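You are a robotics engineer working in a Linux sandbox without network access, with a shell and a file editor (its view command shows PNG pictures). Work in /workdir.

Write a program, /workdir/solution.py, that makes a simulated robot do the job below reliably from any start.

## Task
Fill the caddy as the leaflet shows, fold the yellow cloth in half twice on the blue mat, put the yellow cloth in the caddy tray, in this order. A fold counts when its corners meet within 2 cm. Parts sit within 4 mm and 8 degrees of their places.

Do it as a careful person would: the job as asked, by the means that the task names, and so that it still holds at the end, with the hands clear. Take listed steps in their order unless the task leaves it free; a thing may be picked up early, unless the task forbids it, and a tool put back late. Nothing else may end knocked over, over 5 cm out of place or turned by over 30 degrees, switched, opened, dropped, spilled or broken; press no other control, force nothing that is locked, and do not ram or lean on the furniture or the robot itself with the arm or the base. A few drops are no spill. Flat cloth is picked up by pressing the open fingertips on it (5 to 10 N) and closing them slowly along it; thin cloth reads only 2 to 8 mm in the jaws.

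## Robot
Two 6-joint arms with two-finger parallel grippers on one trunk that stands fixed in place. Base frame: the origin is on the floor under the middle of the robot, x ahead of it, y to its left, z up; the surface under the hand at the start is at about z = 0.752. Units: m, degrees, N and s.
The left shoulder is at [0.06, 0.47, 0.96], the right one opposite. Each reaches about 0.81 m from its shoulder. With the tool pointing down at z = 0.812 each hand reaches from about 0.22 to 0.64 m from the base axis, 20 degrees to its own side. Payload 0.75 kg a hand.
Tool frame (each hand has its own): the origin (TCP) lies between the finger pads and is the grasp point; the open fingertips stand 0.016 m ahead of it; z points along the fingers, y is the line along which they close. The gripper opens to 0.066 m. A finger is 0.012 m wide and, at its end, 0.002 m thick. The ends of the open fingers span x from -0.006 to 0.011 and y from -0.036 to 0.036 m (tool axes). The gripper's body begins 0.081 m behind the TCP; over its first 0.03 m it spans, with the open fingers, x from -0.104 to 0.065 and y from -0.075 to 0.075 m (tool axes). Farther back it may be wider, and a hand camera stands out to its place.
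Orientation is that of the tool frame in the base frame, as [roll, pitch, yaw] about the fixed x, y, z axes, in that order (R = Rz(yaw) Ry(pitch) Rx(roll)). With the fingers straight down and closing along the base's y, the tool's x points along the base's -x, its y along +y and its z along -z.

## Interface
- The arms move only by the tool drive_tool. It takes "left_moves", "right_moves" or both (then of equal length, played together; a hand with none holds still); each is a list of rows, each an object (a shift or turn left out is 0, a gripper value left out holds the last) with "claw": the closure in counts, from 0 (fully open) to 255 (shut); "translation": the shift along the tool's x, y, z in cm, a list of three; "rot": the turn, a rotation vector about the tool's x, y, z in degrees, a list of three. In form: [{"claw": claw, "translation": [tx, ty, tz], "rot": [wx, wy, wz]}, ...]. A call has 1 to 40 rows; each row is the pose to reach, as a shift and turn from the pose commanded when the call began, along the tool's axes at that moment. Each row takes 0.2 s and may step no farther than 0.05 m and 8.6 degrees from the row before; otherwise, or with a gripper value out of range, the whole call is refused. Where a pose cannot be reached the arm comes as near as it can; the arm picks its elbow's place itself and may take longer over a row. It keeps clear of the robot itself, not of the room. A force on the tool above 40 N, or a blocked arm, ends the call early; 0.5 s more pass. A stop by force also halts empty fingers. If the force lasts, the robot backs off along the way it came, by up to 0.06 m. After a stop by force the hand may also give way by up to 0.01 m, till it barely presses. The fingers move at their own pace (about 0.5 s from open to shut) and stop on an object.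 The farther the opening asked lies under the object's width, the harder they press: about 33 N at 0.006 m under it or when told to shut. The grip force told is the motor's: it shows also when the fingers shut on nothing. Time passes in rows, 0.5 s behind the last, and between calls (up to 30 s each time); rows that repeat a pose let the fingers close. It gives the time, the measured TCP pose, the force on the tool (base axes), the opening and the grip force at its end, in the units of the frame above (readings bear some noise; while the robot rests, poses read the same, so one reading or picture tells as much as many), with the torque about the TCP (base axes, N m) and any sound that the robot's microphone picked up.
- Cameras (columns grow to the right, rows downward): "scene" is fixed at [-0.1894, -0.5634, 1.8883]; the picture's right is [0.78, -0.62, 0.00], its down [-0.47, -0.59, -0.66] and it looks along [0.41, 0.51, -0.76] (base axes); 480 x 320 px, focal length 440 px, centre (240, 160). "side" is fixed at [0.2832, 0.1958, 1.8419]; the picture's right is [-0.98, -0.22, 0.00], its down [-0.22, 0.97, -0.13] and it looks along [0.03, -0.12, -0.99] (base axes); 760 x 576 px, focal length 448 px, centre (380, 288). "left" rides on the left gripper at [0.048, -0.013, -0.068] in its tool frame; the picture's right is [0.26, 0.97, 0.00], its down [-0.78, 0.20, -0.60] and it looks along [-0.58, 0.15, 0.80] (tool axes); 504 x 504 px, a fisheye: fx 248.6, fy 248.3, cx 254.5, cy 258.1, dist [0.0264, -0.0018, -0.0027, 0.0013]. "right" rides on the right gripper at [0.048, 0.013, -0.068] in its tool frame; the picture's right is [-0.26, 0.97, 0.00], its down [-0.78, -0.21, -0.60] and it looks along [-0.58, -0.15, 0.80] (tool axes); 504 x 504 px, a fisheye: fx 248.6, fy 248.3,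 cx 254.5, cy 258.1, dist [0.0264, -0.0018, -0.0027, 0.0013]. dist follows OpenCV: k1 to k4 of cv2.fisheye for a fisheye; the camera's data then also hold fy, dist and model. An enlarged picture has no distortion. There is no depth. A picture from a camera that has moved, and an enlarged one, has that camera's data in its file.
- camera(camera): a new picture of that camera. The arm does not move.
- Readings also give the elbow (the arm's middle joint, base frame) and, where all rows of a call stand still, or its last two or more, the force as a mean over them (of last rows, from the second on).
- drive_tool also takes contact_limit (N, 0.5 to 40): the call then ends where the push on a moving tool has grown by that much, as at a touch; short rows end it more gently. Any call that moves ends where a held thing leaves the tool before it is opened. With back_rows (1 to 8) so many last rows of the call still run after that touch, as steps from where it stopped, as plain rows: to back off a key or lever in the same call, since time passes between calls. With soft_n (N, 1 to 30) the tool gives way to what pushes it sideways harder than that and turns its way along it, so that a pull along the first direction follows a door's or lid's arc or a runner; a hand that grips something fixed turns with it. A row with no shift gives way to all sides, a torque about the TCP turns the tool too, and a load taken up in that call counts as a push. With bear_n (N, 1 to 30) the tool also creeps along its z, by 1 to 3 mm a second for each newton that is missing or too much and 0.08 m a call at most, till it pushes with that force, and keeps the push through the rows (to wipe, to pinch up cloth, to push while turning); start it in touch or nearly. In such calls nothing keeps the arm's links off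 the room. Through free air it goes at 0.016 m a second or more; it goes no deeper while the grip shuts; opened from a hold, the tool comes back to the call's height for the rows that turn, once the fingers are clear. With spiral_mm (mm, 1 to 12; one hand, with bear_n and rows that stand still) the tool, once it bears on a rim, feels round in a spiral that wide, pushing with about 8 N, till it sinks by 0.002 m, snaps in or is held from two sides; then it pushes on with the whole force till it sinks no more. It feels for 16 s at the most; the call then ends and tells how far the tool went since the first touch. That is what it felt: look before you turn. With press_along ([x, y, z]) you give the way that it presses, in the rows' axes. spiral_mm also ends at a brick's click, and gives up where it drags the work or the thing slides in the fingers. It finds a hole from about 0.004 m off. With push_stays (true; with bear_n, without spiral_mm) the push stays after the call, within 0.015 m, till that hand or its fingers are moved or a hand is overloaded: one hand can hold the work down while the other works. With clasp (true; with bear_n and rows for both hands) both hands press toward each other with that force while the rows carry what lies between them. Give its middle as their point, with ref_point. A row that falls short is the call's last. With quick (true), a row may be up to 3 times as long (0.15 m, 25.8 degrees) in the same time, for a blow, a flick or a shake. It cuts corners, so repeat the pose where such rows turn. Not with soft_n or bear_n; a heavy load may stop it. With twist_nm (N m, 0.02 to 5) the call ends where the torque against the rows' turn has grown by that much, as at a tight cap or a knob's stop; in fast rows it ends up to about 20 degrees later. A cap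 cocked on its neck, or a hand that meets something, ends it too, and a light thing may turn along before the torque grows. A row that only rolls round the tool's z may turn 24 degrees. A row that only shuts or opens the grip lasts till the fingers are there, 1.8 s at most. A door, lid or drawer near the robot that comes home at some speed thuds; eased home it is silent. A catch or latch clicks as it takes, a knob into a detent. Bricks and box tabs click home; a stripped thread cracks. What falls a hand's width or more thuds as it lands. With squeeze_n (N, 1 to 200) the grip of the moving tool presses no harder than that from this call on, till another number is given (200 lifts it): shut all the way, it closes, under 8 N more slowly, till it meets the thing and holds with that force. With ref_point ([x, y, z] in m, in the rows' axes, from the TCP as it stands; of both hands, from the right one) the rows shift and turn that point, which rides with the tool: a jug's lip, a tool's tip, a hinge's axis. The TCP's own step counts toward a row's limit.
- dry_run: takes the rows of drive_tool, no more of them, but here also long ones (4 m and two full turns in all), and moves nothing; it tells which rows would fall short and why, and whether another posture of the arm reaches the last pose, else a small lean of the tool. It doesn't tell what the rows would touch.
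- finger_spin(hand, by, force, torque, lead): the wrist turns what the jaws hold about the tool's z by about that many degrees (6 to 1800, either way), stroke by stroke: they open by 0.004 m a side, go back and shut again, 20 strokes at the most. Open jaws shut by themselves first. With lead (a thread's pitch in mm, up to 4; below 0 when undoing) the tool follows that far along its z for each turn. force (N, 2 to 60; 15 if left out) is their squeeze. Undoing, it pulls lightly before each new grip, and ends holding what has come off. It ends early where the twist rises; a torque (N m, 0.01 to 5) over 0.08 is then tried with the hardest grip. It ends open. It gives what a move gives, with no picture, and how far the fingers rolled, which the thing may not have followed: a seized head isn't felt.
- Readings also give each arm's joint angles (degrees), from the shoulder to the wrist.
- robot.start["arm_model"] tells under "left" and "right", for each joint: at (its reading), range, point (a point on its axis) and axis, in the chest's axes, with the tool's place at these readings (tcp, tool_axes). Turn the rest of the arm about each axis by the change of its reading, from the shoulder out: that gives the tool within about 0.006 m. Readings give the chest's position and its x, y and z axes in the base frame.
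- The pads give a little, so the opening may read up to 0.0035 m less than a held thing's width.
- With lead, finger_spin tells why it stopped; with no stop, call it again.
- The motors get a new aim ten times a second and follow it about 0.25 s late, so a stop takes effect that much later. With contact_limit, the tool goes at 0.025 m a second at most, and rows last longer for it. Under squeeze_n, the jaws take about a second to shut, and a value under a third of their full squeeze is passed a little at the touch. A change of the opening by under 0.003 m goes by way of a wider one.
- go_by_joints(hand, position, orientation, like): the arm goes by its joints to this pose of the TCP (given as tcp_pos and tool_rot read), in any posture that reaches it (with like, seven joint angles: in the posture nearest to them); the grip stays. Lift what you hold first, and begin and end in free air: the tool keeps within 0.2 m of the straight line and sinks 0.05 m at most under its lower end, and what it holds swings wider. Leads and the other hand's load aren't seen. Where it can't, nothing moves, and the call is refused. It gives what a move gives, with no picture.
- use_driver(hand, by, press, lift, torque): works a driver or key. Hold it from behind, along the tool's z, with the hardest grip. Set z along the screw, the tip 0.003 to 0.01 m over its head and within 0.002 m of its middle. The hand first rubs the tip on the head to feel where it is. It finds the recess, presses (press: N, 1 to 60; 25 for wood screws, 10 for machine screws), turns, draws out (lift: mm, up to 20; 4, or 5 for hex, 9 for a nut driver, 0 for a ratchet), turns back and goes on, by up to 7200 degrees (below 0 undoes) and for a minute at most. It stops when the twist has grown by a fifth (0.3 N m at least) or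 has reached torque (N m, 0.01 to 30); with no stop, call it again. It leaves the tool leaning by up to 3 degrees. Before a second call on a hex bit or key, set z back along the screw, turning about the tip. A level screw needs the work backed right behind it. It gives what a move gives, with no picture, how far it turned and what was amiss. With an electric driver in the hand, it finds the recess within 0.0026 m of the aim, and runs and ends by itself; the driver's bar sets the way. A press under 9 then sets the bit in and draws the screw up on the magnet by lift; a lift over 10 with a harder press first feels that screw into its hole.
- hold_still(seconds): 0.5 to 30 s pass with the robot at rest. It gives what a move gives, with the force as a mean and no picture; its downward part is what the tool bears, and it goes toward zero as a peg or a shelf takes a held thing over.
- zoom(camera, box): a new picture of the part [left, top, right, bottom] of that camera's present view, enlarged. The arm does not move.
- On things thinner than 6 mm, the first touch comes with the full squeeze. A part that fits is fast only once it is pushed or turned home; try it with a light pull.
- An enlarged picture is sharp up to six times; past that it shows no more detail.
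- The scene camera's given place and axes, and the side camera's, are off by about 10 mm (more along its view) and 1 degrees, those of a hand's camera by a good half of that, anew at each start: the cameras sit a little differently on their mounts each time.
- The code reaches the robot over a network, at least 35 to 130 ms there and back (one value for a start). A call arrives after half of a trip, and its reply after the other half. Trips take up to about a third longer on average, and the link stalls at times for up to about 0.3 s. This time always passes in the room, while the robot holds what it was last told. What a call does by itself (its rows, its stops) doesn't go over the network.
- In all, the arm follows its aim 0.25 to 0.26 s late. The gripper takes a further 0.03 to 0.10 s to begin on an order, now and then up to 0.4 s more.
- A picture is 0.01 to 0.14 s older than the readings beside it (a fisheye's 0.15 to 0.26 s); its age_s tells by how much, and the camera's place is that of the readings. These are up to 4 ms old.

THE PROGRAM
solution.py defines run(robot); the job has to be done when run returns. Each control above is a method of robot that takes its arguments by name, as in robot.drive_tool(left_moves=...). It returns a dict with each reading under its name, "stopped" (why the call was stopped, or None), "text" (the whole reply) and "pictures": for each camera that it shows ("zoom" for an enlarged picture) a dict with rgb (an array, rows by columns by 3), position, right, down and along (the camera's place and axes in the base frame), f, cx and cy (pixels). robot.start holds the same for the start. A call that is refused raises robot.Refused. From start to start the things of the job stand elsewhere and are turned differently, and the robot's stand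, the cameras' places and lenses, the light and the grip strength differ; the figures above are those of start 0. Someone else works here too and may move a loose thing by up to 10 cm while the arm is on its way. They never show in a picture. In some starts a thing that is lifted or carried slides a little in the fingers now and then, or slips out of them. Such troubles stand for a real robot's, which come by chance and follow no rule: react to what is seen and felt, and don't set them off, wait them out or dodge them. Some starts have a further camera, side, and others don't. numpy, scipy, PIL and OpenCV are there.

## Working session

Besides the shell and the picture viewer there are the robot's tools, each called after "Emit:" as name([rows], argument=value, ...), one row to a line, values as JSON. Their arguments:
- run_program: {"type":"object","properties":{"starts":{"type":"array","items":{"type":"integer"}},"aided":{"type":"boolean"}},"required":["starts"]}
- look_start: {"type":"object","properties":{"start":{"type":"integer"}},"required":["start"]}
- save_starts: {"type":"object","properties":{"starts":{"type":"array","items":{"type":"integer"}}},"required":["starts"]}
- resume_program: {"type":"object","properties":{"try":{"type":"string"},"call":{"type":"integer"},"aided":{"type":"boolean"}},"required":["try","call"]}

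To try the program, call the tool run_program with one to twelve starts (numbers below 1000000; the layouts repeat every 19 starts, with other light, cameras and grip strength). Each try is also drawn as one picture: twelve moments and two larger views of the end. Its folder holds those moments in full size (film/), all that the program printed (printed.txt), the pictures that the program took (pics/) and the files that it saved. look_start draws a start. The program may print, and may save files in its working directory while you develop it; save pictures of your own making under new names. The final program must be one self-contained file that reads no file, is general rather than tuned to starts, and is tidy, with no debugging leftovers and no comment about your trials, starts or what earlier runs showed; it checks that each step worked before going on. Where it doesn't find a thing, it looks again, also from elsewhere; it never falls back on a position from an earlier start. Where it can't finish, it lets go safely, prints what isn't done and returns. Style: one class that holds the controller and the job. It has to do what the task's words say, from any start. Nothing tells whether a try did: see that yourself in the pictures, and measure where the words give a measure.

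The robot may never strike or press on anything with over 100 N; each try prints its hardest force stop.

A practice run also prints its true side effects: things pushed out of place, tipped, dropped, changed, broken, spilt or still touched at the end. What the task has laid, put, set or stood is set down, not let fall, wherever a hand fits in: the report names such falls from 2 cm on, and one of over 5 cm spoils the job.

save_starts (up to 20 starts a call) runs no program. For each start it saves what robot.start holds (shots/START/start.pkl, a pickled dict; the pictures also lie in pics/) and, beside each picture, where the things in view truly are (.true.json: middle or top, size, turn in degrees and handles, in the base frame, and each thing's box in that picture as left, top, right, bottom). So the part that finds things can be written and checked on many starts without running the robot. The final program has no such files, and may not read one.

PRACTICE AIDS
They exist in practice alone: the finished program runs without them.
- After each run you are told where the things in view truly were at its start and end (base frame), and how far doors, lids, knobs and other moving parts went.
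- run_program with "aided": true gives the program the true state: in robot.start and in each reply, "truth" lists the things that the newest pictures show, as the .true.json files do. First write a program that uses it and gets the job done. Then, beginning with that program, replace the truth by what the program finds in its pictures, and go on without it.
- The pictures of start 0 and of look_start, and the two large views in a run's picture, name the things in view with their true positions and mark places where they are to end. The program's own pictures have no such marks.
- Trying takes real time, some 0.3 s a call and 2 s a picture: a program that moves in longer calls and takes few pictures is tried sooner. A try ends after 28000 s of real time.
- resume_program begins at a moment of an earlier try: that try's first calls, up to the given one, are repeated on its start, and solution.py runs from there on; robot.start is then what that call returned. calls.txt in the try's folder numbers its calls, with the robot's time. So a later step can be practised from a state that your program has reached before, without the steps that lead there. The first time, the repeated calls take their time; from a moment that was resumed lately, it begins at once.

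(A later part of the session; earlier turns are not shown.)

```bash
cd /workdir; cat src/g_items.py
```

```text
    # Finding the caddy and the items

    def close_up(self, hand, point, half):
        """An enlarged picture of what lies within some distance of a point."""
        picture = dict(self.robot.start["pictures"][hand], camera=hand)
        self.place_eye(picture, *self.pose(hand))
        size = min(picture["f"] * np.arctan2(half, np.linalg.norm(point - picture["eye"])), 190)
        middle = np.clip(project(picture, point), size, picture["rgb"].shape[0] - size)
        return self.snap(hand, np.r_[middle - size, middle + size])

    def make_room(self, hand):
        """Take the other hand back to its own side."""
        other = HANDS[hand == "left"]
        if np.linalg.norm(self.pose(other)[0] - self.park_pose(other)[0]) > 0.03:
            self.park(other)

    def socket(self, item):
        origin, axes = self.caddy
        return at(origin[:2] + axes[:2, :2] @ item.socket, SOCKET_FLOOR), axes

    def locate_caddy(self):
        self.make_room("right")
        for x, y, yaw in ((-0.03, -0.27, 40), (-0.05, -0.33, 0), (-0.03, -0.22, 70), (-0.08, -0.4, 20), (-0.06, -0.15, 40)):
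            picture = self.look_at("right", np.array([x, y]), 0.38, yaw)
            score, pose = find_caddy(picture)
            if self.caddy is not None:
                guesses = [turned(self.caddy, yaw) for yaw in range(-9, 10, 3)]
                score, pose = max((score, pose), fit_caddy(picture, guesses, 0.024), key=lambda one: one[0])
            if score > 0.5 - 0.03 * len(self.placed):
                self.caddy = pose
                return picture
        raise RuntimeError("the caddy was not found")

    def in_socket(self, picture, item):
        """Whether a picture shows an item standing at the bottom of its socket."""
        socket = self.socket(item)
        shifts = np.concatenate([level_shifts(0.003, 0.0015) + height * UP for height in np.arange(-0.002, 0.032, 0.002)])
        score, pose = match(picture, item, socket, shifts, BAR_TOP, 0.002, 0.3)
        return score > 0.3 and match(picture, item, socket, level_shifts(0.003, 0.001), BAR_TOP, 0.002, 0.3)[0] > 0.85 * score

    def note_items(self, picture, least=0.55):
        """Note where a picture shows the loose items; gives the names of those that it shows."""
        found = {item.name: find_item(picture, item, self.caddy) for item in ITEMS if item not in self.placed}
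        found = {name: pose for name, (score, pose) in found.items() if score > least}
        self.seen.update(found)
        return set(found)

    def survey(self, wanted, near=None):
        """Look over the table, first near a place and then from more sides, until the wanted items have been seen."""
        views = [("left", -0.08, 0.27, -60), ("left", -0.05, 0.12, 0), ("left", -0.02, 0.33, 10), ("left", -0.12, 0.36, -100),
                 ("right", -0.05, -0.1, 40), ("right", -0.03, -0.3, 0), ("right", -0.1, -0.4, 70), ("right", 0.08, -0.3, 90)]
        if near is not None:
            views.sort(key=lambda view: np.linalg.norm(view[1:3] - near[:2]))
        missing = {item.name for item in wanted}
        for least in (0.55, 0.38):
            for hand, x, y, yaw in views:
                self.make_room(hand)
                picture = self.look_at(hand, np.array([x, y]), 0.38, yaw)
                missing -= self.note_items(picture, least)
                if hand == "left" and y > 0.2:
                    self.heap = np.pad(cloth_outline(picture, 0.765)[::4], ((0, 0), (0, 1)), constant_values=0.79)
                if not missing:
                    return
        raise RuntimeError(f"the {min(missing)} was not found")

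    def obstacles(self, item, caddy=True):
        """Points on all that stands on the table, but for one item."""
        things = [(other, self.socket(other) if other in self.placed else self.seen.get(other.name))
                  for other in ITEMS if other is not item] + [(CADDY, self.caddy)] * caddy
        return np.concatenate([np.ones((1, 3))] + [pose[0] + shape.edges[::5, :3] @ pose[1].T
                                                   for shape, pose in things if pose is not None])

    # Planning how to hold an item

    def reaches(self, hand, pose, reach=0.59):
        if np.linalg.norm(pose[0] - WRIST_BEHIND * pose[1][:, 2] - self.shoulder(hand)) > reach:
            return False
        try:
            q = self.posture(hand, *pose)
        except RuntimeError:
            return False
        return q[4] > 0.2 and abs(q[5]) < 2.6

    def best_hold(self, hand, item, pose, grasp, gap, lift=0.05):
        """The tool's pose that holds an item at a place with the most room round the hand, and that room."""
        points, options = self.obstacles(item), [(-1, None, -1)]
        for turn in np.arange(0, 360 if is_upright(pose) else 1, 90 if item.square else 15):
            hold = compose(turned(pose, turn), inverse(grasp))
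            twist = abs(wrap(heading(hold[1][:, 1]) - 90 - self.outward(hand, pose[0])))
            if twist < 135 and self.reaches(hand, hold) and self.reaches(hand, raised(hold, lift), 0.595):
                room = hand_distance(points, hold, gap)
                options.append((min(room, 0.014) - 2.5e-5 * twist, hold, room))
        return max(options, key=lambda option: option[0])[1:]

    def grasp_of(self, item, tilt):
        """An item's pose in the tool's axes. A steep tilt is for one that lies, so the fingertips stay off the table."""
        axes, lean = frame(0, tilt), np.radians(90 - abs(tilt))
        back = TIP_AHEAD - (item.width / 2 - 0.002 - 0.006 * np.sin(lean)) / np.cos(lean) if abs(tilt) > 45 else 0
        return inverse((min(item.grip, 0.05 if abs(tilt) == 90 else 1) * UP - back * axes[:, 2], axes))

    def plan_grasp(self, hand, item, goal):
        """How a hand can take an item so as to leave it at a goal: the tool's pose, its opening and the grasp."""
        pose = self.seen[item.name]
        tilts = range(0, 25, 3) if is_upright(pose) else (55, -50) if is_upright(goal) else (-90, 90)
        for least, spare in ((0.005, 0.022), (0.003, 0.014), (0.0005, 0.009)):
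            for tilt in tilts:
                grasp, gap = self.grasp_of(item, tilt), 2 * item.radius + spare
                first, last = ((p[0], p[1] * [-1, -1, 1]) if tilt > 45 and not is_upright(p) else p for p in (pose, goal))
                hold, room = self.best_hold(hand, item, first, grasp, gap, 0.07)
                if room > least and self.best_hold(hand, item, last, grasp, item.width + 0.008)[1] > least:
                    return hold, gap, grasp
        return None

    def free_spot(self, item, hands=HANDS):
        """A free place on the mat within easy reach of some hands."""
        spots = disc(0.22, 0.01)
        spots = spots[np.abs(spots).max(1) < MAT_HALF - 0.035]
        room = np.linalg.norm(spots[:, None] - np.r_[self.obstacles(item), self.heap][:, :2], axis=-1).min(1)
        far = np.max([np.linalg.norm(spots - self.shoulder(hand)[:2], axis=1) for hand in hands], 0)
        wide = 0.07 if is_upright(self.seen.get(item.name, self.caddy)) else 0.11
        return spots[np.argmin(far + 5 * np.maximum(wide - room, 0))]

    def next_step(self, item):
        """The hand that is to move an item next, and where to."""
        pose, yaw = self.seen[item.name], heading(self.caddy[1][:, 0])
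        relay = standing(self.free_spot(item), yaw, MAT_TOP)
        nearest = sorted(HANDS, key=lambda hand: np.linalg.norm(pose[0] - self.shoulder(hand)))
        steps = [("right", self.socket(item))] * bool(is_upright(pose)) + [(hand, relay) for hand in nearest]
        if not is_upright(pose):
            steps += [(hand, lying(item, relay[0], self.outward(hand, relay[0]) + 180, MAT_TOP, 0.05)) for hand in nearest]
        for hand, goal in steps:
            if self.plan_grasp(hand, item, goal):
                return hand, goal
        return None, None

    # Moving items

    def aim_at(self, hand, item, goal):
        """Go over an item and look at it closely, following it if it has been moved; tells if it is there."""
        for _ in range(3):
            pose, plan = self.seen[item.name], self.plan_grasp(hand, item, goal)
            if plan is None:
                return False
            middle = pose[0] + 0.55 * item.height * pose[1][:, 2]
            if is_upright(pose):
                self.travel(hand, raised(plan[0], item.height - item.grip + TIP_AHEAD + 0.012), gap=plan[1], rest=2)
                picture = self.look(hand)
            else:
                picture = self.look_at(hand, middle[:2], 0.22)
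            self.note_items(picture)
            if np.linalg.norm(self.seen[item.name][0] - pose[0]) < 0.006:
                score, pose = fit_resting(self.close_up(hand, middle, 0.06), item, [self.seen[item.name]])
                self.seen[item.name] = pose
                if score < 0.36:
                    del self.seen[item.name]
                return score >= 0.36
        return False

    def pick(self, hand, item, goal):
        """Take an item; tells if it is held."""
        self.make_room(hand)
        plan = self.aim_at(hand, item, goal) and self.plan_grasp(hand, item, goal)
        if not plan:
            return False
        hold, gap, self.grasp = plan
        pose = self.seen.pop(item.name)
        above = raised(hold, item.height - item.grip + TIP_AHEAD + 0.008 if is_upright(pose) else 0.04)
        self.travel(hand, above, gap=gap, rest=1)
        self.settle({hand: above}, 0.002)
        self.follow({hand: [hold]}, pace=0.015, rest=1)
        self.settle({hand: hold}, tries=2)
        self.jaws([hand], 0, rows=5)
        self.jaws([hand], 0, rows=2)
        if abs(self.gap(hand) - item.width) > 0.006:
            self.let_go(hand, item)
            return False
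        self.grasp = compose(inverse(self.pose(hand)), pose)[0] * [1, 0, 1], self.grasp[1]
        return True

    def let_go(self, hand, item):
        """Open the fingers and lift them clear of an item."""
        self.jaws([hand], max(2 * item.radius + 0.008, self.gap(hand) + 0.004), rows=4)
        position, axes = self.pose(hand)
        height = item.height - item.grip + TIP_AHEAD + 0.012
        for back in (0, 0.02, 0.04):
            end = position + height * UP - at(back * along(self.outward(hand, position)), 0), axes
            if self.reaches(hand, end, 0.597):
                break
        self.follow({hand: [(position + height * 0.7 * UP, axes), end]}, pace=0.015, rest=1)

    def check_grasp(self, hand, item):
        """Measure how an item sits in the fingers; gives the picture, or None if the item is gone."""
        if self.gap(hand) < 0.005:
            return None
        foot, axes = compose(self.pose(hand), self.grasp)
        picture = self.close_up(hand, foot + 0.5 * item.grip * axes[:, 2], 0.06)
        if self.grasp[1][0, 2] < 0.6:
            self.last_fit = picture, fit_held(picture, item, self.grasp)
            self.grasp = self.last_fit[1][1]
        picture["known"] = [(item, compose(picture["tool"], self.grasp))] + [(other, self.socket(other)) for other in self.placed]
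        return picture

    def carried_room(self, item, pose, points):
        """The room round the hand and the item in it, which may slide some way down."""
        foot, axes = compose(pose, self.grasp)
        spine = foot + np.linspace(0, item.height, 5)[:, None] * axes[:, 2]
        high = points[points[:, 2] > spine[:, 2].min() - 0.03]
        beside = np.linalg.norm(high[:, None, :2] - spine[:, :2], axis=-1).min(initial=1) - item.radius * (1.4 if item.square else 1)
        return min(beside, hand_distance(points, pose, item.width))

    def bring(self, hand, item, end):
        """Carry the held item to a pose of the tool, low over the table and round what stands there."""
        start, points = self.pose(hand), np.r_[self.obstacles(item, caddy=False), self.heap]
        low = start[0][2] + 0.018 + 0.02 * (ground(start[0], self.caddy) == SOCKET_FLOOR)
        bends = (start[0] + end[0])[:2] / 2 + disc(0.27, 0.03)
        bends = bends[(bends[:, 0] > min(start[0][0], -0.17)) & (bends[:, 0] < 0.15) & (bends[:, 1] < max(start[0][1], 0.4))]
        lengths = sum(np.linalg.norm(bends - pose[0][:2], axis=1) ** 1.05 for pose in (start, end))
        for z in (max(low, end[0][2]), start[0][2] + 0.15):
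            first, last = (at(start[0], z), start[1]), (at(end[0], z), end[1])
            least = min(0.015, *(self.carried_room(item, pose, points) - 0.0015 for pose in (first, last)))
            for bend in bends[np.argsort(lengths)[:120]]:
                way = [first, (at(bend, z), start[1]), last]
                if all(self.reaches(hand, pose, 0.597) for pose in way) and all(
                        self.carried_room(item, pose, points) > least
                        for pose in self.spaced({hand: way}, 0.012)[hand] if pose[0][2] > z - 0.002):
                    return self.follow({hand: way + [end]}, pace=0.025, rest=2)
        return self.follow({hand: [raised(start, 0.02), end]}, pace=0.02, rest=2)

    def hold_for(self, hand, item, goal):
        """The tool's pose that stands the held item upright at a goal, with the hand's present heading."""
        yaw = heading(compose(self.pose(hand), self.grasp)[1][:, 0])
        yaw -= wrap(yaw - heading(goal[1][:, 0]), 90) * item.square
        return compose(standing(goal[0], yaw, goal[0][2]), inverse(self.grasp))

    def put_down(self, hand, item, goal):
        """Set the held item down on the mat."""
        if not is_upright(goal) and compose(self.pose(hand), self.grasp)[1][2, 0] < 0:
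            goal = goal[0], goal[1] * [-1, -1, 1]
        hold = self.best_hold(hand, item, goal, self.grasp, item.width + 0.008, 0.02)[0]
        if hold is None:
            raise RuntimeError(f"the {item.name} cannot be set down")
        if not is_upright(compose(self.pose(hand), self.grasp)):
            self.follow({hand: [raised(self.pose(hand), 0.06)]}, pace=0.02)
        self.bring(hand, item, raised(hold, 0.018 + 0.02 * (abs(self.grasp[1][0, 2]) > 0.6)))
        if is_upright(goal) and self.check_grasp(hand, item):
            hold = self.hold_for(hand, item, goal)
        if self.gap(hand) < 0.005:
            return
        self.follow({hand: [raised(hold, 0.005)]}, pace=0.008, rest=1)
        self.settle({hand: raised(hold, 0.005)}, 0.002, 2)
        self.drive({hand: self.joint_path(hand, [raised(hold, height) for height in (0.003, 0.001, 0, 0, 0)])},
                   pushes=[0, 0, 0.5, 1, 1])
        self.seen[item.name] = goal
        self.let_go(hand, item)

    def enter_socket(self, item):
        """Carry the item in the right hand over the tray to its socket and start it in; gives the tool's final pose."""
        hand, depth = "right", BAR_TOP - SOCKET_FLOOR
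        hold = self.best_hold(hand, item, self.socket(item), self.grasp, item.width + 0.008)[0]
        if hold is None:
            return None
        self.bring(hand, item, (hold[0] + (depth + 0.011) * UP - 0.07 * self.caddy[1][:, 0], hold[1]))
        for nudge in [None, 0, 0] + [0.0018 * along(yaw) for yaw in (0, 120, 240, 60, 180, 300)]:
            if np.ndim(nudge) == 0:
                picture = self.check_grasp(hand, item)
                if picture is None:
                    return None
                score, pose = fit_caddy(picture, [self.caddy], 0.006, 0.08)
                self.caddy_score = score
                if score < 0.35:
                    return None
                self.caddy = pose
            hold = self.hold_for(hand, item, self.socket(item))
            if not self.reaches(hand, raised(hold, depth + 0.008), 0.598) or hand_distance(self.obstacles(item), hold, item.width) < 0:
                return None
            if nudge is None:
                self.follow({hand: [(at(self.pose(hand)[0], hold[0][2] + depth + 0.009), hold[1]), raised(hold, depth + 0.008)]}, pace=0.02, rest=2)
                continue
            aim = hold[0] + at(nudge * np.ones(2), 0), hold[1]
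            self.follow({hand: [raised(aim, depth + 0.004)]}, pace=0.008, rest=1)
            self.settle({hand: raised(aim, depth + 0.003)}, 0.0008)
            self.follow({hand: [raised(aim, depth - 0.008)]}, pace=0.003, rest=2)
            if self.pose(hand)[0][2] - hold[0][2] < depth - 0.004:
                return hold
            self.follow({hand: [raised(aim, depth + 0.004)]}, pace=0.008, rest=2)
        return None

    def insert(self, item):
        """Set the item in the right hand into its socket, or else back on the mat, and look at the outcome."""
        hand, hold = "right", self.enter_socket(item)
        if hold is not None:
            self.follow({hand: [hold]}, pace=0.006, rest=1)
            self.drive({hand: self.joint_path(hand, [hold] * 3)}, pushes=[1, 2, 2])
            self.let_go(hand, item)
            if self.in_socket(self.close_up(hand, self.socket(item)[0] + 0.6 * item.height * UP, 0.06), item):
                return True
        elif self.gap(hand) > 0.005:
            self.put_down(hand, item, standing(self.free_spot(item), heading(self.caddy[1][:, 0]), MAT_TOP))
        return self.in_socket(self.locate_caddy(), item)

    def fill_caddy(self):
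        """Bring the items into their sockets in the leaflet's order; the left hand passes them on by way of the mat."""
        self.locate_caddy()
        self.survey(ITEMS)
        for item in ITEMS:
            hand = "left"
            for _ in range(12):
                if item.name not in self.seen:
                    self.survey([item], self.pose(hand)[0])
                hand, goal = self.next_step(item)
                if hand is None:
                    del self.seen[item.name]
                    hand = "left"
                elif not self.pick(hand, item, goal):
                    continue
                elif goal[0][2] != SOCKET_FLOOR:
                    self.put_down(hand, item, goal)
                elif self.insert(item):
                    self.placed.append(item)
                    break
            else:
                raise RuntimeError(f"the {item.name} is not in its socket")
```

```bash
cd /workdir; cat src/c_shapes.py
```

```text
# Colours once the mat has been given its known one: ranges of hue, saturation and brightness.
MAT_COLOUR = np.array([55, 80, 105], np.float32)
BLUE, WHITE, RED, DARK, GREEN, ORANGE, PURPLE, VAGUE = range(1, 9)
COLOURS = {DARK: (-180, 180, 0, 0.36, 0, 72), WHITE: (-180, 180, 0, 0.155, 112, 999),
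           BLUE: (-163, -135, 0.56, 1, 50, 999), RED: (-18, 12, 0.42, 1, 40, 999), GREEN: (115, 170, 0.33, 1, 35, 999),
           ORANGE: (12, 33, 0.56, 1, 70, 999), PURPLE: (-115, -55, 0.2, 1, 40, 999)}


def colour_labels(image):
    hue, saturation, brightness = np.moveaxis(cv2.cvtColor(image, cv2.COLOR_RGB2HSV), -1, 0)
    labels = np.zeros(hue.shape, np.uint8)
    for colour, limits in COLOURS.items():
        labels[np.all([(value >= limits[2 * k]) & (value <= limits[2 * k + 1])
                       for k, value in enumerate((wrap(hue), saturation, brightness))], 0)] = colour
    return labels


def label_at(picture, points):
    pixels = np.rint(project(picture, points)).astype(int)
    rows, columns = picture["labels"].shape
    return picture["labels"][np.clip(pixels[..., 1], 0, rows - 1), np.clip(pixels[..., 0], 0, columns - 1)]


def solid(sides, profile, shift=(0, 0), stretch=(1, 1)):
    """Points on the edges of a turned or square body; its profile is rows of height, radius (mm) and colour.

    Each row of the result is a point, its piece of edge, the normals of its own and of the next face,
    and the colours of these two.
    """
    angles = (np.arange(sides + 1) + 0.5) * 2 * np.pi / sides
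    ring = np.c_[np.cos(angles), np.sin(angles)] / np.cos(np.pi / sides) * stretch
    grid = np.array([np.c_[ring * r + shift, np.full(sides + 1, z)] for z, r, _ in profile]) / 1000
    normals = unit(np.cross(grid[1:, 1:] - grid[:-1, :-1], grid[1:, :-1] - grid[:-1, 1:]))
    rows = []
    for k, j in np.ndindex(normals.shape[:2]):
        corners = [grid[k, j], grid[k, j + 1], grid[k + 1, j + 1], grid[k + 1, j], grid[k, j]]
        others = [(max(k - 1, 0), j), (k, (j + 1) % sides), (min(k + 1, len(normals) - 1), j), (k, j - 1)]
        for a, b, other in zip(corners, corners[1:], others):
            count = int(np.ceil(np.linalg.norm(b - a) / 0.003))
            rows += [np.r_[a + (n + 0.5) / count * (b - a), (b - a) / count, normals[k, j], normals[other],
                           profile[k][2], profile[other[0]][2]] for n in range(count)]
    return np.array(rows)


def make_item(name, sides, grip, socket, key, profile):
    """An item with the height of its grip, the place of its socket along the bar (mm) and its telling colours."""
    profile = [(0, 0, profile[0][2])] + profile + [(profile[-1][0], 0, profile[-1][2])]
    heights, radii, colours = np.array(profile).T / [[1000], [1000], [1]]
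    return SimpleNamespace(
        name=name, square=sides == 4, edges=solid(sides, profile), heights=heights, radii=radii,
        faded=0.009, height=heights[-1], radius=radii.max(), width=2 * radii[1], grip=grip / 1000, socket=np.array([0.1, socket / 1000]),
        keys={c: np.mean(heights[np.nonzero(colours == c)[0][[0, -1]] + [0, colours[-1] != c]]) for c in key})


# The kit in the leaflet's order. The sockets lie in that order along the bar, from its left end.
ITEMS = [
    make_item("mist bottle", 32, 58, 76, (WHITE, BLUE),
              [(0, 16, VAGUE), (14.5, 16, BLUE), (65, 16, VAGUE), (74, 16, VAGUE), (84, 10.5, WHITE), (110.2, 10.5, WHITE), (112, 8.8, WHITE)]),
    make_item("dusting brush", 32, 56, 33, (RED, DARK),
              [(0, 12, RED), (49.5, 12, VAGUE), (61, 11, DARK), (83, 15.5, DARK), (89, 12, DARK), (93, 6.7, DARK)]),
    make_item("swab box", 4, 62, -8, (GREEN,), [(0, 13, GREEN), (80, 13, GREEN)]),
    make_item("lens pen", 32, 66, -45, (ORANGE,), [(0, 10, DARK), (58, 10, ORANGE), (90, 9.8, ORANGE), (92, 8, ORANGE)]),
    make_item("dropper bottle", 32, 54, -80, (PURPLE, WHITE),
              [(0, 11.5, PURPLE), (56, 11.5, PURPLE), (62.5, 7.9, WHITE), (72.7, 7.9, WHITE), (86, 4, WHITE)]),
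]

BAR_TOP, BAR_FRONT, SOCKET_FLOOR = 0.784, 0.072, 0.754
TRAY_MIDDLE, CADDY_HALF = np.array([-0.028, 0]), np.array([0.128, 0.1])
CADDY = SimpleNamespace(heights=[0], radii=[0], faded=0, edges=np.concatenate(
    [solid(4, [(2, 1, WHITE), (34, 1, WHITE), (34, 0, WHITE)], (100, 0), (28, 100)),
     solid(4, [(2, 100, WHITE), (17, 100, WHITE), (17, 0, WHITE)], (-28, 0))]
    + [solid(4 if item.square else 32, [(34, half + 1, WHITE), (34, half, WHITE), (33, half, WHITE)], 1000 * item.socket)
       for item in ITEMS for half in [1000 * item.radii[1] + 1.5]]))


def finger_distance(points, gap):
    """Rough distance from the fingers of points given in the tool's axes."""
    x, y, back = points[..., 0], np.abs(points[..., 1]) - gap / 2, TIP_AHEAD - points[..., 2]
    return np.max([-back, -0.004 - 0.17 * back - x, x - TIP_CORNER - 0.35 * back, -y, y - 0.003 - 0.32 * back], 0)


def hand_distance(points, pose, gap):
    """Least distance of some points from the fingers and the gripper's body."""
    local = (points - pose[0]) @ pose[1]
    body = np.max([local[:, 2] + 0.081, -0.104 - local[:, 0], local[:, 0] - 0.09, np.abs(local[:, 1]) - 0.075], 0)
    return np.minimum(finger_distance(local, gap), body).min(initial=1)


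def in_view(picture, points):
    """Which points a hand camera's picture covers and the fingers leave free."""
    pixels, size = project(picture, points), np.array(picture["rgb"].shape[1::-1])
    way = unit(points - picture["eye"])
    position, axes = picture["tool"]
    reach = np.minimum(np.arange(0.02, 0.13, 0.003), np.linalg.norm(points - picture["eye"], axis=1)[:, None] - 0.004)
    passed = (picture["eye"] + reach[..., None] * way[:, None] - position) @ axes
    return (((pixels > 4) & (pixels < size - 5)).all(1) & (way @ picture["axes"][:, 2] > 0.5)
            & (finger_distance(passed, picture["gap"]).min(1) > 0.0005))


def covers(picture, shape, pose, points):
    """Which points a turned shape hides."""
    passed = points[:, None] + np.arange(0.002, 0.12, 0.002)[:, None] * unit(picture["eye"] - points)[:, None]
    x, y, z = np.moveaxis((passed - pose[0]) @ pose[1], -1, 0)
    return (np.hypot(x, y) < np.interp(z, shape.heights, shape.radii, 0, 0) - 4e-4).any(1)


def contour(picture, shape, pose, floor=0.0):
    """The visible outlines of a shape's colours: points, outward directions, colours and shares of the whole."""
    origin, axes = pose
    edges = shape.edges
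    view = unit((picture["eye"] - origin) @ axes - edges[:, :3])
    keep = ((edges[:, 6:9] * view).sum(1) > 0) & (((edges[:, 9:12] * view).sum(1) <= 0) | (edges[:, 12] != edges[:, 13]))
    edges, view = edges[keep], view[keep]
    points, outward = origin + edges[:, :3] @ axes.T, np.cross(edges[:, 3:6], view) @ axes.T
    colours = np.where(edges[:, 2] < shape.faded, VAGUE, edges[:, 12])
    keep = ~covers(picture, shape, pose, points) & (points[:, 2] > floor)
    shares = np.linalg.norm(outward, axis=1) * (colours != VAGUE) * keep
    keep &= in_view(picture, points)
    for other, place in picture.get("known", ()):
        keep &= other is shape or ~covers(picture, other, place, points)
    return points[keep], unit(outward[keep]), colours[keep], shares[keep] / (shares.sum() + 1e-9)


def match(picture, shape, pose, shifts=np.zeros((1, 3)), floor=0.0, width=0.0025, least=0.45):
    """The shift at which a shape's colours end best at its outlines, as a score up to 1 and a pose."""
    points, outward, colours, shares = contour(picture, shape, pose, floor)
    inside, outside = (label_at(picture, points + step * outward + shifts[:, None]) == colours for step in (-width, width))
    scores = (inside & ~outside) @ shares / max(shares.sum(), least)
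    return scores.max(), (pose[0] + shifts[scores >= 0.97 * scores.max()].mean(0), pose[1])


def edge_offsets(picture, points, outward, reach):
    """How far outside of some outline points the strongest edge lies, its strength, and a pixel's size there."""
    pixel = np.median(np.linalg.norm(points - picture["eye"], axis=1)) / picture["f"]
    steps = np.linspace(-1, 1, 25) * max(reach, 2 * pixel)
    near, far = (sample(picture["image"], project(picture, points[:, None] + (steps + s)[:, None] * outward[:, None]))
                 for s in (-pixel, pixel))
    slope = np.linalg.norm(np.sqrt(far) - np.sqrt(near), axis=-1)
    peak = (slope / (slope.max(1, keepdims=True) + 1e-6)) ** 8
    return peak @ steps / (peak.sum(1) + 1e-6), np.minimum(slope.max(1), 1), pixel


def refine(picture, shape, pose, shifts, turns, pivot, floor=0.0):
    """Fit a shape to a picture's edges. Shifts and turns about the pivot are its freedoms, as long as their spreads."""
    shifts, turns = np.reshape(shifts, (-1, 3)), np.reshape(turns, (-1, 3))
    origin, axes = pose
    x = np.zeros(len(shifts) + len(turns))
    for reach in (0.003, 0.002, 0.0015, 0.001, 0.001):
        points, outward, colours, _ = contour(picture, shape, pose, floor)
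        if len(points) < 10:
            break
        off, strength, pixel = edge_offsets(picture, points, outward, reach)
        right = label_at(picture, points + (off - max(0.001, 2 * pixel))[:, None] * outward) == colours
        weight = (np.where(right | (colours == VAGUE), 1, 0.3) * strength
                  / (1 + (3 * off / max(reach, 2 * pixel)) ** 2) / (0.0006 + 0.5 * pixel) ** 2)
        jacobian = np.c_[outward @ shifts.T, np.cross(points - pivot, outward) @ turns.T]
        x += np.linalg.solve(jacobian.T * weight @ jacobian + np.eye(len(x)), jacobian.T * weight @ off - x)
        turn = rot(x[len(shifts):] @ turns)
        pose = pivot + turn @ (origin - pivot) + x[:len(shifts)] @ shifts, turn @ axes
    return pose


def sharpness(picture, shape, pose):
    """How well edges in the picture run along a shape's outlines, from 0 to 1."""
    points, outward, _, _ = contour(picture, shape, pose)
    if len(points) < 10:
        return 0.0
    off, strength, _ = edge_offsets(picture, points, outward, 0.0012)
    return np.sum(np.minimum(2 * strength, 1) * np.exp(-(off / 0.0004) ** 2)) / max(len(points), 60)


def fit_held(picture, item, grasp):
    """An item's pose in the fingers, which is taken to be the known one unless another fits clearly better."""
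    pivot, tool = picture["tool"]
    foot, axes = compose(picture["tool"], grasp)
    across = np.outer(np.arange(-0.009, 0.0091, 0.0015), tool[:, 0])
    guesses = [((foot, axes), 0.015, 0.06)]
    for tilt in range(-24, 25, 6):
        turn = rot(tool[:, 1] * np.radians(tilt))
        for slide in np.arange(-0.008 if tilt == 0 else 0, 0.04, 0.004 if tilt == 0 else 0.012):
            shifts = (across[:, None] + np.outer(np.arange(-1, 2) * (0.0013 if tilt == 0 else 0.004), UP)).reshape(-1, 3)
            guess = pivot + turn @ (foot - pivot) - slide * UP, turn @ axes
            score, guess = match(picture, item, guess, shifts, width=0.002)
            if score > 0.25:
                guesses.append((guess, 0.05, -0.06 * (tilt != 0)))
    fits = []
    for guess, play, bonus in guesses:
        pose = refine(picture, item, guess, tool.T * [[0.002], [0.0005], [0.003]],
                      tool.T * [[0.005], [play], [0.01 * item.square]], pivot)
        fits.append((sharpness(picture, item, pose) + 0.3 * match(picture, item, pose, width=0.0015)[0] + bonus, pose))
    score, pose = max(fits, key=lambda one: one[0])
    return score, compose(inverse(picture["tool"]), pose)


def ground(xy, caddy=None):
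    """The height of what a thing rests on at a place."""
    if caddy is not None:
        local = (xy[:2] - caddy[0][:2]) @ caddy[1][:2, :2]
        if (np.abs(local) < CADDY_HALF).all():
            return BAR_TOP if local[0] > BAR_FRONT else SOCKET_FLOOR
    return MAT_TOP if np.abs(xy[:2]).max() < MAT_HALF else TABLE_TOP


def standing(xy, yaw, z):
    return at(xy, z), rot(UP * np.radians(yaw))


def lying(item, xy, yaw, z, height):
    """An item on its side, its x axis upward and its top towards a heading, with some height of it over a place."""
    axes = rot(UP * np.radians(yaw + 180)) @ rot([0, -np.pi / 2, 0])
    return at(xy, z + item.width / 2) - height * axes[:, 2], axes


def is_upright(pose):
    return pose[1][2, 2] > 0.9


def level_shifts(radius, step):
    return np.pad(disc(radius, step), ((0, 0), (0, 1)))


def fit_resting(picture, item, guesses, radius=0.012):
    """The best of some poses of an item on the table, fitted to a picture, with its score."""
    shifts = level_shifts(radius, radius / 6)
    score, pose = max((match(picture, item, guess, shifts) for guess in guesses), key=lambda found: found[0])
    if score > 0.25:
        pose = refine(picture, item, pose, 0.005 * np.eye(3)[:2], UP * 0.2 * (item.square or not is_upright(pose)),
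                      pose[0] + pose[1][:, 2] * item.height / 2)
        score = match(picture, item, pose)[0]
    return score, pose


def find_item(picture, item, caddy):
    """Search a picture for an item, standing or lying; gives its score and pose."""
    upright, fallen = [], []
    for colour, height in item.keys.items():
        for blob in blobs(opened(picture["labels"] == colour, 2), 12)[:8]:
            pixel = np.mean(np.nonzero(blob), 1)[::-1]
            xy = on_plane(picture, pixel, TABLE_TOP + height)
            area = blob.sum() * (np.linalg.norm(at(xy, TABLE_TOP + height) - picture["eye"]) / picture["f"]) ** 2
            if not 4e-5 < area < 0.006 or np.abs(xy).max() > 0.62:
                continue
            for z in (TABLE_TOP, BAR_TOP):
                xy = on_plane(picture, pixel, z + height)
                if z == TABLE_TOP or ground(xy, caddy) == z:
                    upright.append([standing(xy, yaw, max(z, min(ground(xy, caddy), SOCKET_FLOOR)))
                                    for yaw in range(0, 90, 15 if item.square else 90)])
            xy = on_plane(picture, pixel, TABLE_TOP + item.radius)
            fallen.append([lying(item, xy, yaw, min(ground(xy, caddy), SOCKET_FLOOR), height) for yaw in range(0, 360, 12)])
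    found = [fit_resting(picture, item, guesses, 0.018) for guesses in upright]
    if not any(score > 0.8 for score, _ in found):
        found += [fit_resting(picture, item, guesses) for guesses in fallen]
    return max(found, key=lambda one: one[0], default=(0.0, None))


def fit_caddy(picture, guesses, radius, least=0.45):
    shifts = level_shifts(radius, radius / 6)
    pose = max((match(picture, CADDY, guess, shifts, width=0.003) for guess in guesses), key=lambda found: found[0])[1]
    pose = refine(picture, CADDY, pose, 0.005 * np.eye(3)[:2], UP * 0.03, pose[0] + 0.1 * pose[1][:, 0])
    return match(picture, CADDY, pose, least=least)[0], pose


def find_caddy(picture):
    """Search a picture for the caddy; gives its score and pose."""
    guesses = []
    white = cv2.morphologyEx((picture["labels"] == WHITE).astype(np.uint8), cv2.MORPH_CLOSE, np.ones((5, 5)))
    for blob in blobs(opened(white, 5), 2000):
        middle, size, angle = cv2.minAreaRect(on_plane(picture, outline(blob)[0], TABLE_TOP + 0.02).astype(np.float32))
        if 0.15 < min(size) and max(size) < 0.34:
            guesses += [standing(middle, angle + turn + nudge, TABLE_TOP) for turn in range(0, 360, 90) for nudge in (-3, 0, 3)]
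    return fit_caddy(picture, guesses, 0.021) if guesses else (0.0, None)


def turned(pose, degrees):
    return pose[0], rot(UP * np.radians(degrees)) @ pose[1]


def compose(first, second):
    return first[0] + first[1] @ second[0], first[1] @ second[1]


def inverse(pose):
    return -pose[0] @ pose[1], pose[1].T


def raised(pose, height):
    return pose[0] + height * UP, pose[1]
```

```bash
cd /workdir; cat dev/dbg.py dev/build.sh dev/o.sh dev/lib.py dev/v.py; cat dev/e21.py dev/e22.py
```

```text
import pickle, os, time, traceback
np.set_printoptions(precision=4, suppress=True, linewidth=200)
OUT = open('out.txt', 'w')
def say(*a): print(*a, file=OUT, flush=True)
def mm(v): return np.round(np.asarray(v) * 1000, 1)
class Dbg(CaddyJob):
    n = 0; pics = []; truth = None
    def snap(self, camera, box=None):
        p = super().snap(camera, box)
        p['q'] = self.arm[camera].q.copy() if camera in HANDS else None
        p['n'] = len(self.pics); p['t'] = self.now['time_s']; self.pics.append(p)
        return p
    def take(self, reply):
        super().take(reply)
        if reply.get('truth'): self.truth = {**(self.truth or {}), **{t['name']: t for t in reply['truth']}}
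        if reply.get('stopped'): say('   stopped', reply['time_s'], reply['stopped'][:90])
    def drive(self, paths, *a, **o):
        ok = super().drive(paths, *a, **o)
        for h, P in paths.items():
            miss = np.linalg.norm(self.true_pose(h, P[-1])[0] - self.pose(h)[0])
            if ok and miss > 0.03: say('   MISS', h, mm(miss), self.now['text'][:160].replace('\n', ' '))
        return ok
    def learn_pose(self, p):
        a = self.pose(p['camera']); super().learn_pose(p); b = self.pose(p['camera'])
        if p['edge_fit'] < 0.8 or np.linalg.norm(b[0] - a[0]) > 0.003: say('   look', p['n'], p['camera'], 'fit %.2f sur %.1f' % (p['edge_fit'], p.get('surprise', 0)), 'd', mm(b[0] - a[0]), np.degrees(turn_of(b[1] @ a[1].T)).round(2))
    def origin(self): return at(self.truth['blue mat']['top'], 0)
    def show(self, h, tag=''):
        r = self.now; say(tag, 't', r['time_s'], h, mm(self.pose(h)[0]), 'F', r[h + '_force'], 'gap', r[h + '_finger_gap'], r[h + '_gripper_force'])
    def top(self, c=(0, 0), half=0.27, cam='side', z=0.76):
        p = self.fixed[cam]; P = at(c, z); P = self.to_mat[0].T @ (P - self.to_mat[1])
        d = P - p['position']; z = d @ p['along']; u = p['f'] * (d @ p['right']) / z + p['cx']; v = p['f'] * (d @ p['down']) / z + p['cy']; k = p['f'] * half / z
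        H, W = p['rgb'].shape[:2]
        return self.snap(cam, [max(0, u - k), max(0, v - k), min(W, u + k), min(H, v + k)])
    def checkpoint(self, name):
        self.take(self.robot.hold_still(seconds=0.5))
        d = {k: v for k, v in self.__dict__.items() if k not in ('robot', 'now')}
        pickle.dump(d, open(f'ck_{name}.pkl', 'wb')); say('CHECKPOINT', name, self.now['time_s'])
    @classmethod
    def begin(cls, robot, ck=None):
        if ck is None:
            j = cls(robot); j.fixed = {k: v for k, v in robot.start['pictures'].items() if k not in HANDS}; return j
        j = cls.__new__(cls); j.__dict__.update(pickle.load(open(ck, 'rb'))); j.robot = robot; j.take(robot.start); return j
    def dump(self):
        pickle.dump(dict(pics=[{k: v for k, v in p.items() if k not in ('image', 'labels', 'known')} for p in self.pics], arm=self.arm, to_mat=self.to_mat, truth=self.truth), open('log.pkl', 'wb'))
def run(robot):
    j = Dbg.begin(robot, globals().get('CK'))
    try: experiment(j)
    except Exception: say(traceback.format_exc()); print('EXC')
    j.dump()
NAMES=dict(zip([i.name for i in ITEMS],['screen mist bottle','dusting brush','swab box','lens pen','dropper bottle']))
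def traced(name,fmt=None):
    base=getattr(CaddyJob,name)
    def f(self,*a,**k):
        r=base(self,*a,**k);say('%6.1f'%self.now['time_s'],name,*[getattr(x,'name',x) for x in a if isinstance(x,(str,SimpleNamespace))],'->',fmt(self,r,*a) if fmt else r,'p%d'%(len(self.pics)-1));return r
    setattr(Dbg,name,f)
def true_of(j,item):
    t=(j.truth or {}).get(NAMES[item.name]);return None if t is None else np.array(t['centre'])-j.origin()
def f_grasp(j,r,h,item):
    if r is None: return 'LOST gap %.4f'%j.gap(h)
    p=r;pose=p['known'][0][1];sc=j.last_fit[1][0] if j.last_fit[0] is p else -1;p['fit']=(item.name,pose);t=true_of(j,item)
    return 'sc %.2f gap %.1f foot %s tilt %s'%(sc,j.gap(h)*1000,mm(j.grasp[0]),np.degrees(j.grasp[1][:2,2]).round(1))+('' if t is None else ' err %s T%s'%(mm(pose[0]+pose[1][:,2]*item.height/2-t),j.truth[NAMES[item.name]]['tilt']))
Dbg.last_fit=(None,)
traced('in_socket');traced('next_step',lambda j,r,it:(r[0],r[1] and mm(r[1][0]).round().tolist(),'from',mm(j.seen[it.name][0]).round().tolist(),'up' if is_upright(j.seen[it.name]) else 'LYING'))
traced('enter_socket',lambda j,r,it:r is not None)
traced('check_grasp',f_grasp)
traced('pick',lambda j,r,h,it,g:(r,mm(j.pose(h)[0]).round().tolist(),round(heading(j.pose(h)[1][:,1])-90),mm(j.grasp[0]).tolist() if r else None,j.gap(h)))
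for n in('survey',): traced(n)
traced('insert',lambda j,r,it:(r,round(float(getattr(j,'caddy_score',0)),2),mm(j.socket(it)[0]).tolist()))
traced('locate_caddy',lambda j,r:(mm(j.caddy[0]).tolist(),round(heading(j.caddy[1][:,0]),2)))
traced('let_go',lambda j,r,h,it:mm(compose(j.at_release,j.grasp)[0]).tolist() if j.grasp else None)
_lg=Dbg.let_go
def lg(j,h,*a): j.at_release=j.pose(h);return _lg(j,h,*a)
Dbg.let_go=lg
#!/bin/bash
# usage: build.sh experiment.py ...
cd /workdir; cat $(ls src/*.py | grep -v z_run) dev/dbg.py "$@" > solution.py; python3 -m py_compile solution.py
#!/bin/bash
# o.sh start range size
cd /workdir; d=$(ls -d runs/*_start$1|tail -1); echo $d; cat $d/out.txt; tail -1 $d/calls.txt; python3 dev/v.py $1 "${2:-range(40)}" ${3:-400}
import sys,glob,pickle,os
sys.path.insert(0,'/workdir/dev')
from mont import mont
exec(''.join(open(f).read() for f in sorted(glob.glob('/workdir/src/*.py'))))
np.set_printoptions(precision=2,suppress=True,linewidth=200)
def last(s): return sorted(glob.glob(f'/workdir/runs/*_start{s}'))[-1]
def load(d):
    if isinstance(d,int): d=last(d)
    L=pickle.load(open(d+'/log.pkl','rb'))
    for p in L['pics']: p['image']=cv2.GaussianBlur(p['rgb'].astype(np.float32),(0,0),0.8)
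    for h,k in(('right',2),('left',4)):
        if not hasattr(L['arm'][h],'gain'): p=L['pics'][k];L['arm'][h].gain=MAT_COLOUR/np.median(p['image'][mat_mask(p['image'])],0)
    for p in L['pics']:
        if p['camera'] in HANDS: p['image']*=L['arm'][p['camera']].gain;p['labels']=colour_labels(p['image'])
    j=CaddyJob.__new__(CaddyJob);j.arm=L['arm'];j.to_mat=L['to_mat'];j.pics=L['pics'];j.truth=L['truth']
    return j
def bgr(p,g=0.8): return np.ascontiguousarray((255*(p['rgb'][...,::-1]/255.)**g).astype('uint8'))

NAMES=['screen mist bottle','dusting brush','swab box','lens pen','dropper bottle']
def draw(p,shape,pose,im=None,k=1,col=(0,255,255),floor=0):
    if im is None: im=cv2.resize(bgr(p),None,fx=k,fy=k,interpolation=cv2.INTER_CUBIC)
    for u in project(p,contour(p,shape,pose,floor)[0]): cv2.circle(im,tuple(np.rint(((u+.5)*k-.5)*8).astype(int)),8,col,-1,cv2.LINE_AA,3)
    return im
PAL=np.array([[128,128,128],[255,100,0],[255,255,255],[0,0,255],[0,0,0],[0,200,0],[0,140,255],[200,0,160]],np.uint8)
from lib import *
a=sys.argv[1];d=last(int(a)) if a.isdigit() else a
j=load(d);I=eval(sys.argv[2]) if len(sys.argv)>2 else range(len(j.pics));I=[i%len(j.pics) for i in I if i<len(j.pics)]
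S=int(sys.argv[3]) if len(sys.argv)>3 else 400
def fit(im):
    k=S/max(im.shape[:2]);return cv2.resize(im,None,fx=k,fy=k,interpolation=cv2.INTER_AREA)
mont([fit(bgr(j.pics[i])) for i in I],min(len(I),1600//S),'v/a.png',labels=[f"{i} {j.pics[i]['t']}" for i in I])
def experiment(j):
    j.get_ready();j.fill_caddy();j.park(*HANDS);j.top((0.03,-0.31),0.14);j.checkpoint('filled')
def topple(j,item,yaw):
    P=j.seen[item.name][0];h=min(HANDS,key=lambda h:np.linalg.norm(P-j.shoulder(h)));j.make_room(h);d=at(along(yaw),0)
    a=j.tip_pose(h,P-0.03*d+UP*(item.height-0.012),j.outward(h,P));j.travel(h,a,gap=0);j.follow({h:[(a[0]+0.06*d,a[1])]},pace=0.015,rest=4);j.follow({h:[raised(j.pose(h),0.08)]})
    del j.seen[item.name];say('TOPPLED',item.name,yaw)
_pd=Dbg.put_down
done=set();RNG=np.random.default_rng(int(time.time()*1e3)%100000)
def pd(j,h,item,goal):
    _pd(j,h,item,goal)
    if item.name not in done and item.name in j.seen: done.add(item.name);topple(j,item,int(RNG.uniform(-110,110)))
Dbg.put_down=pd
def experiment(j):
    j.get_ready();j.fill_caddy();j.park(*HANDS);j.top((0.03,-0.31),0.14);j.checkpoint('filled')
```

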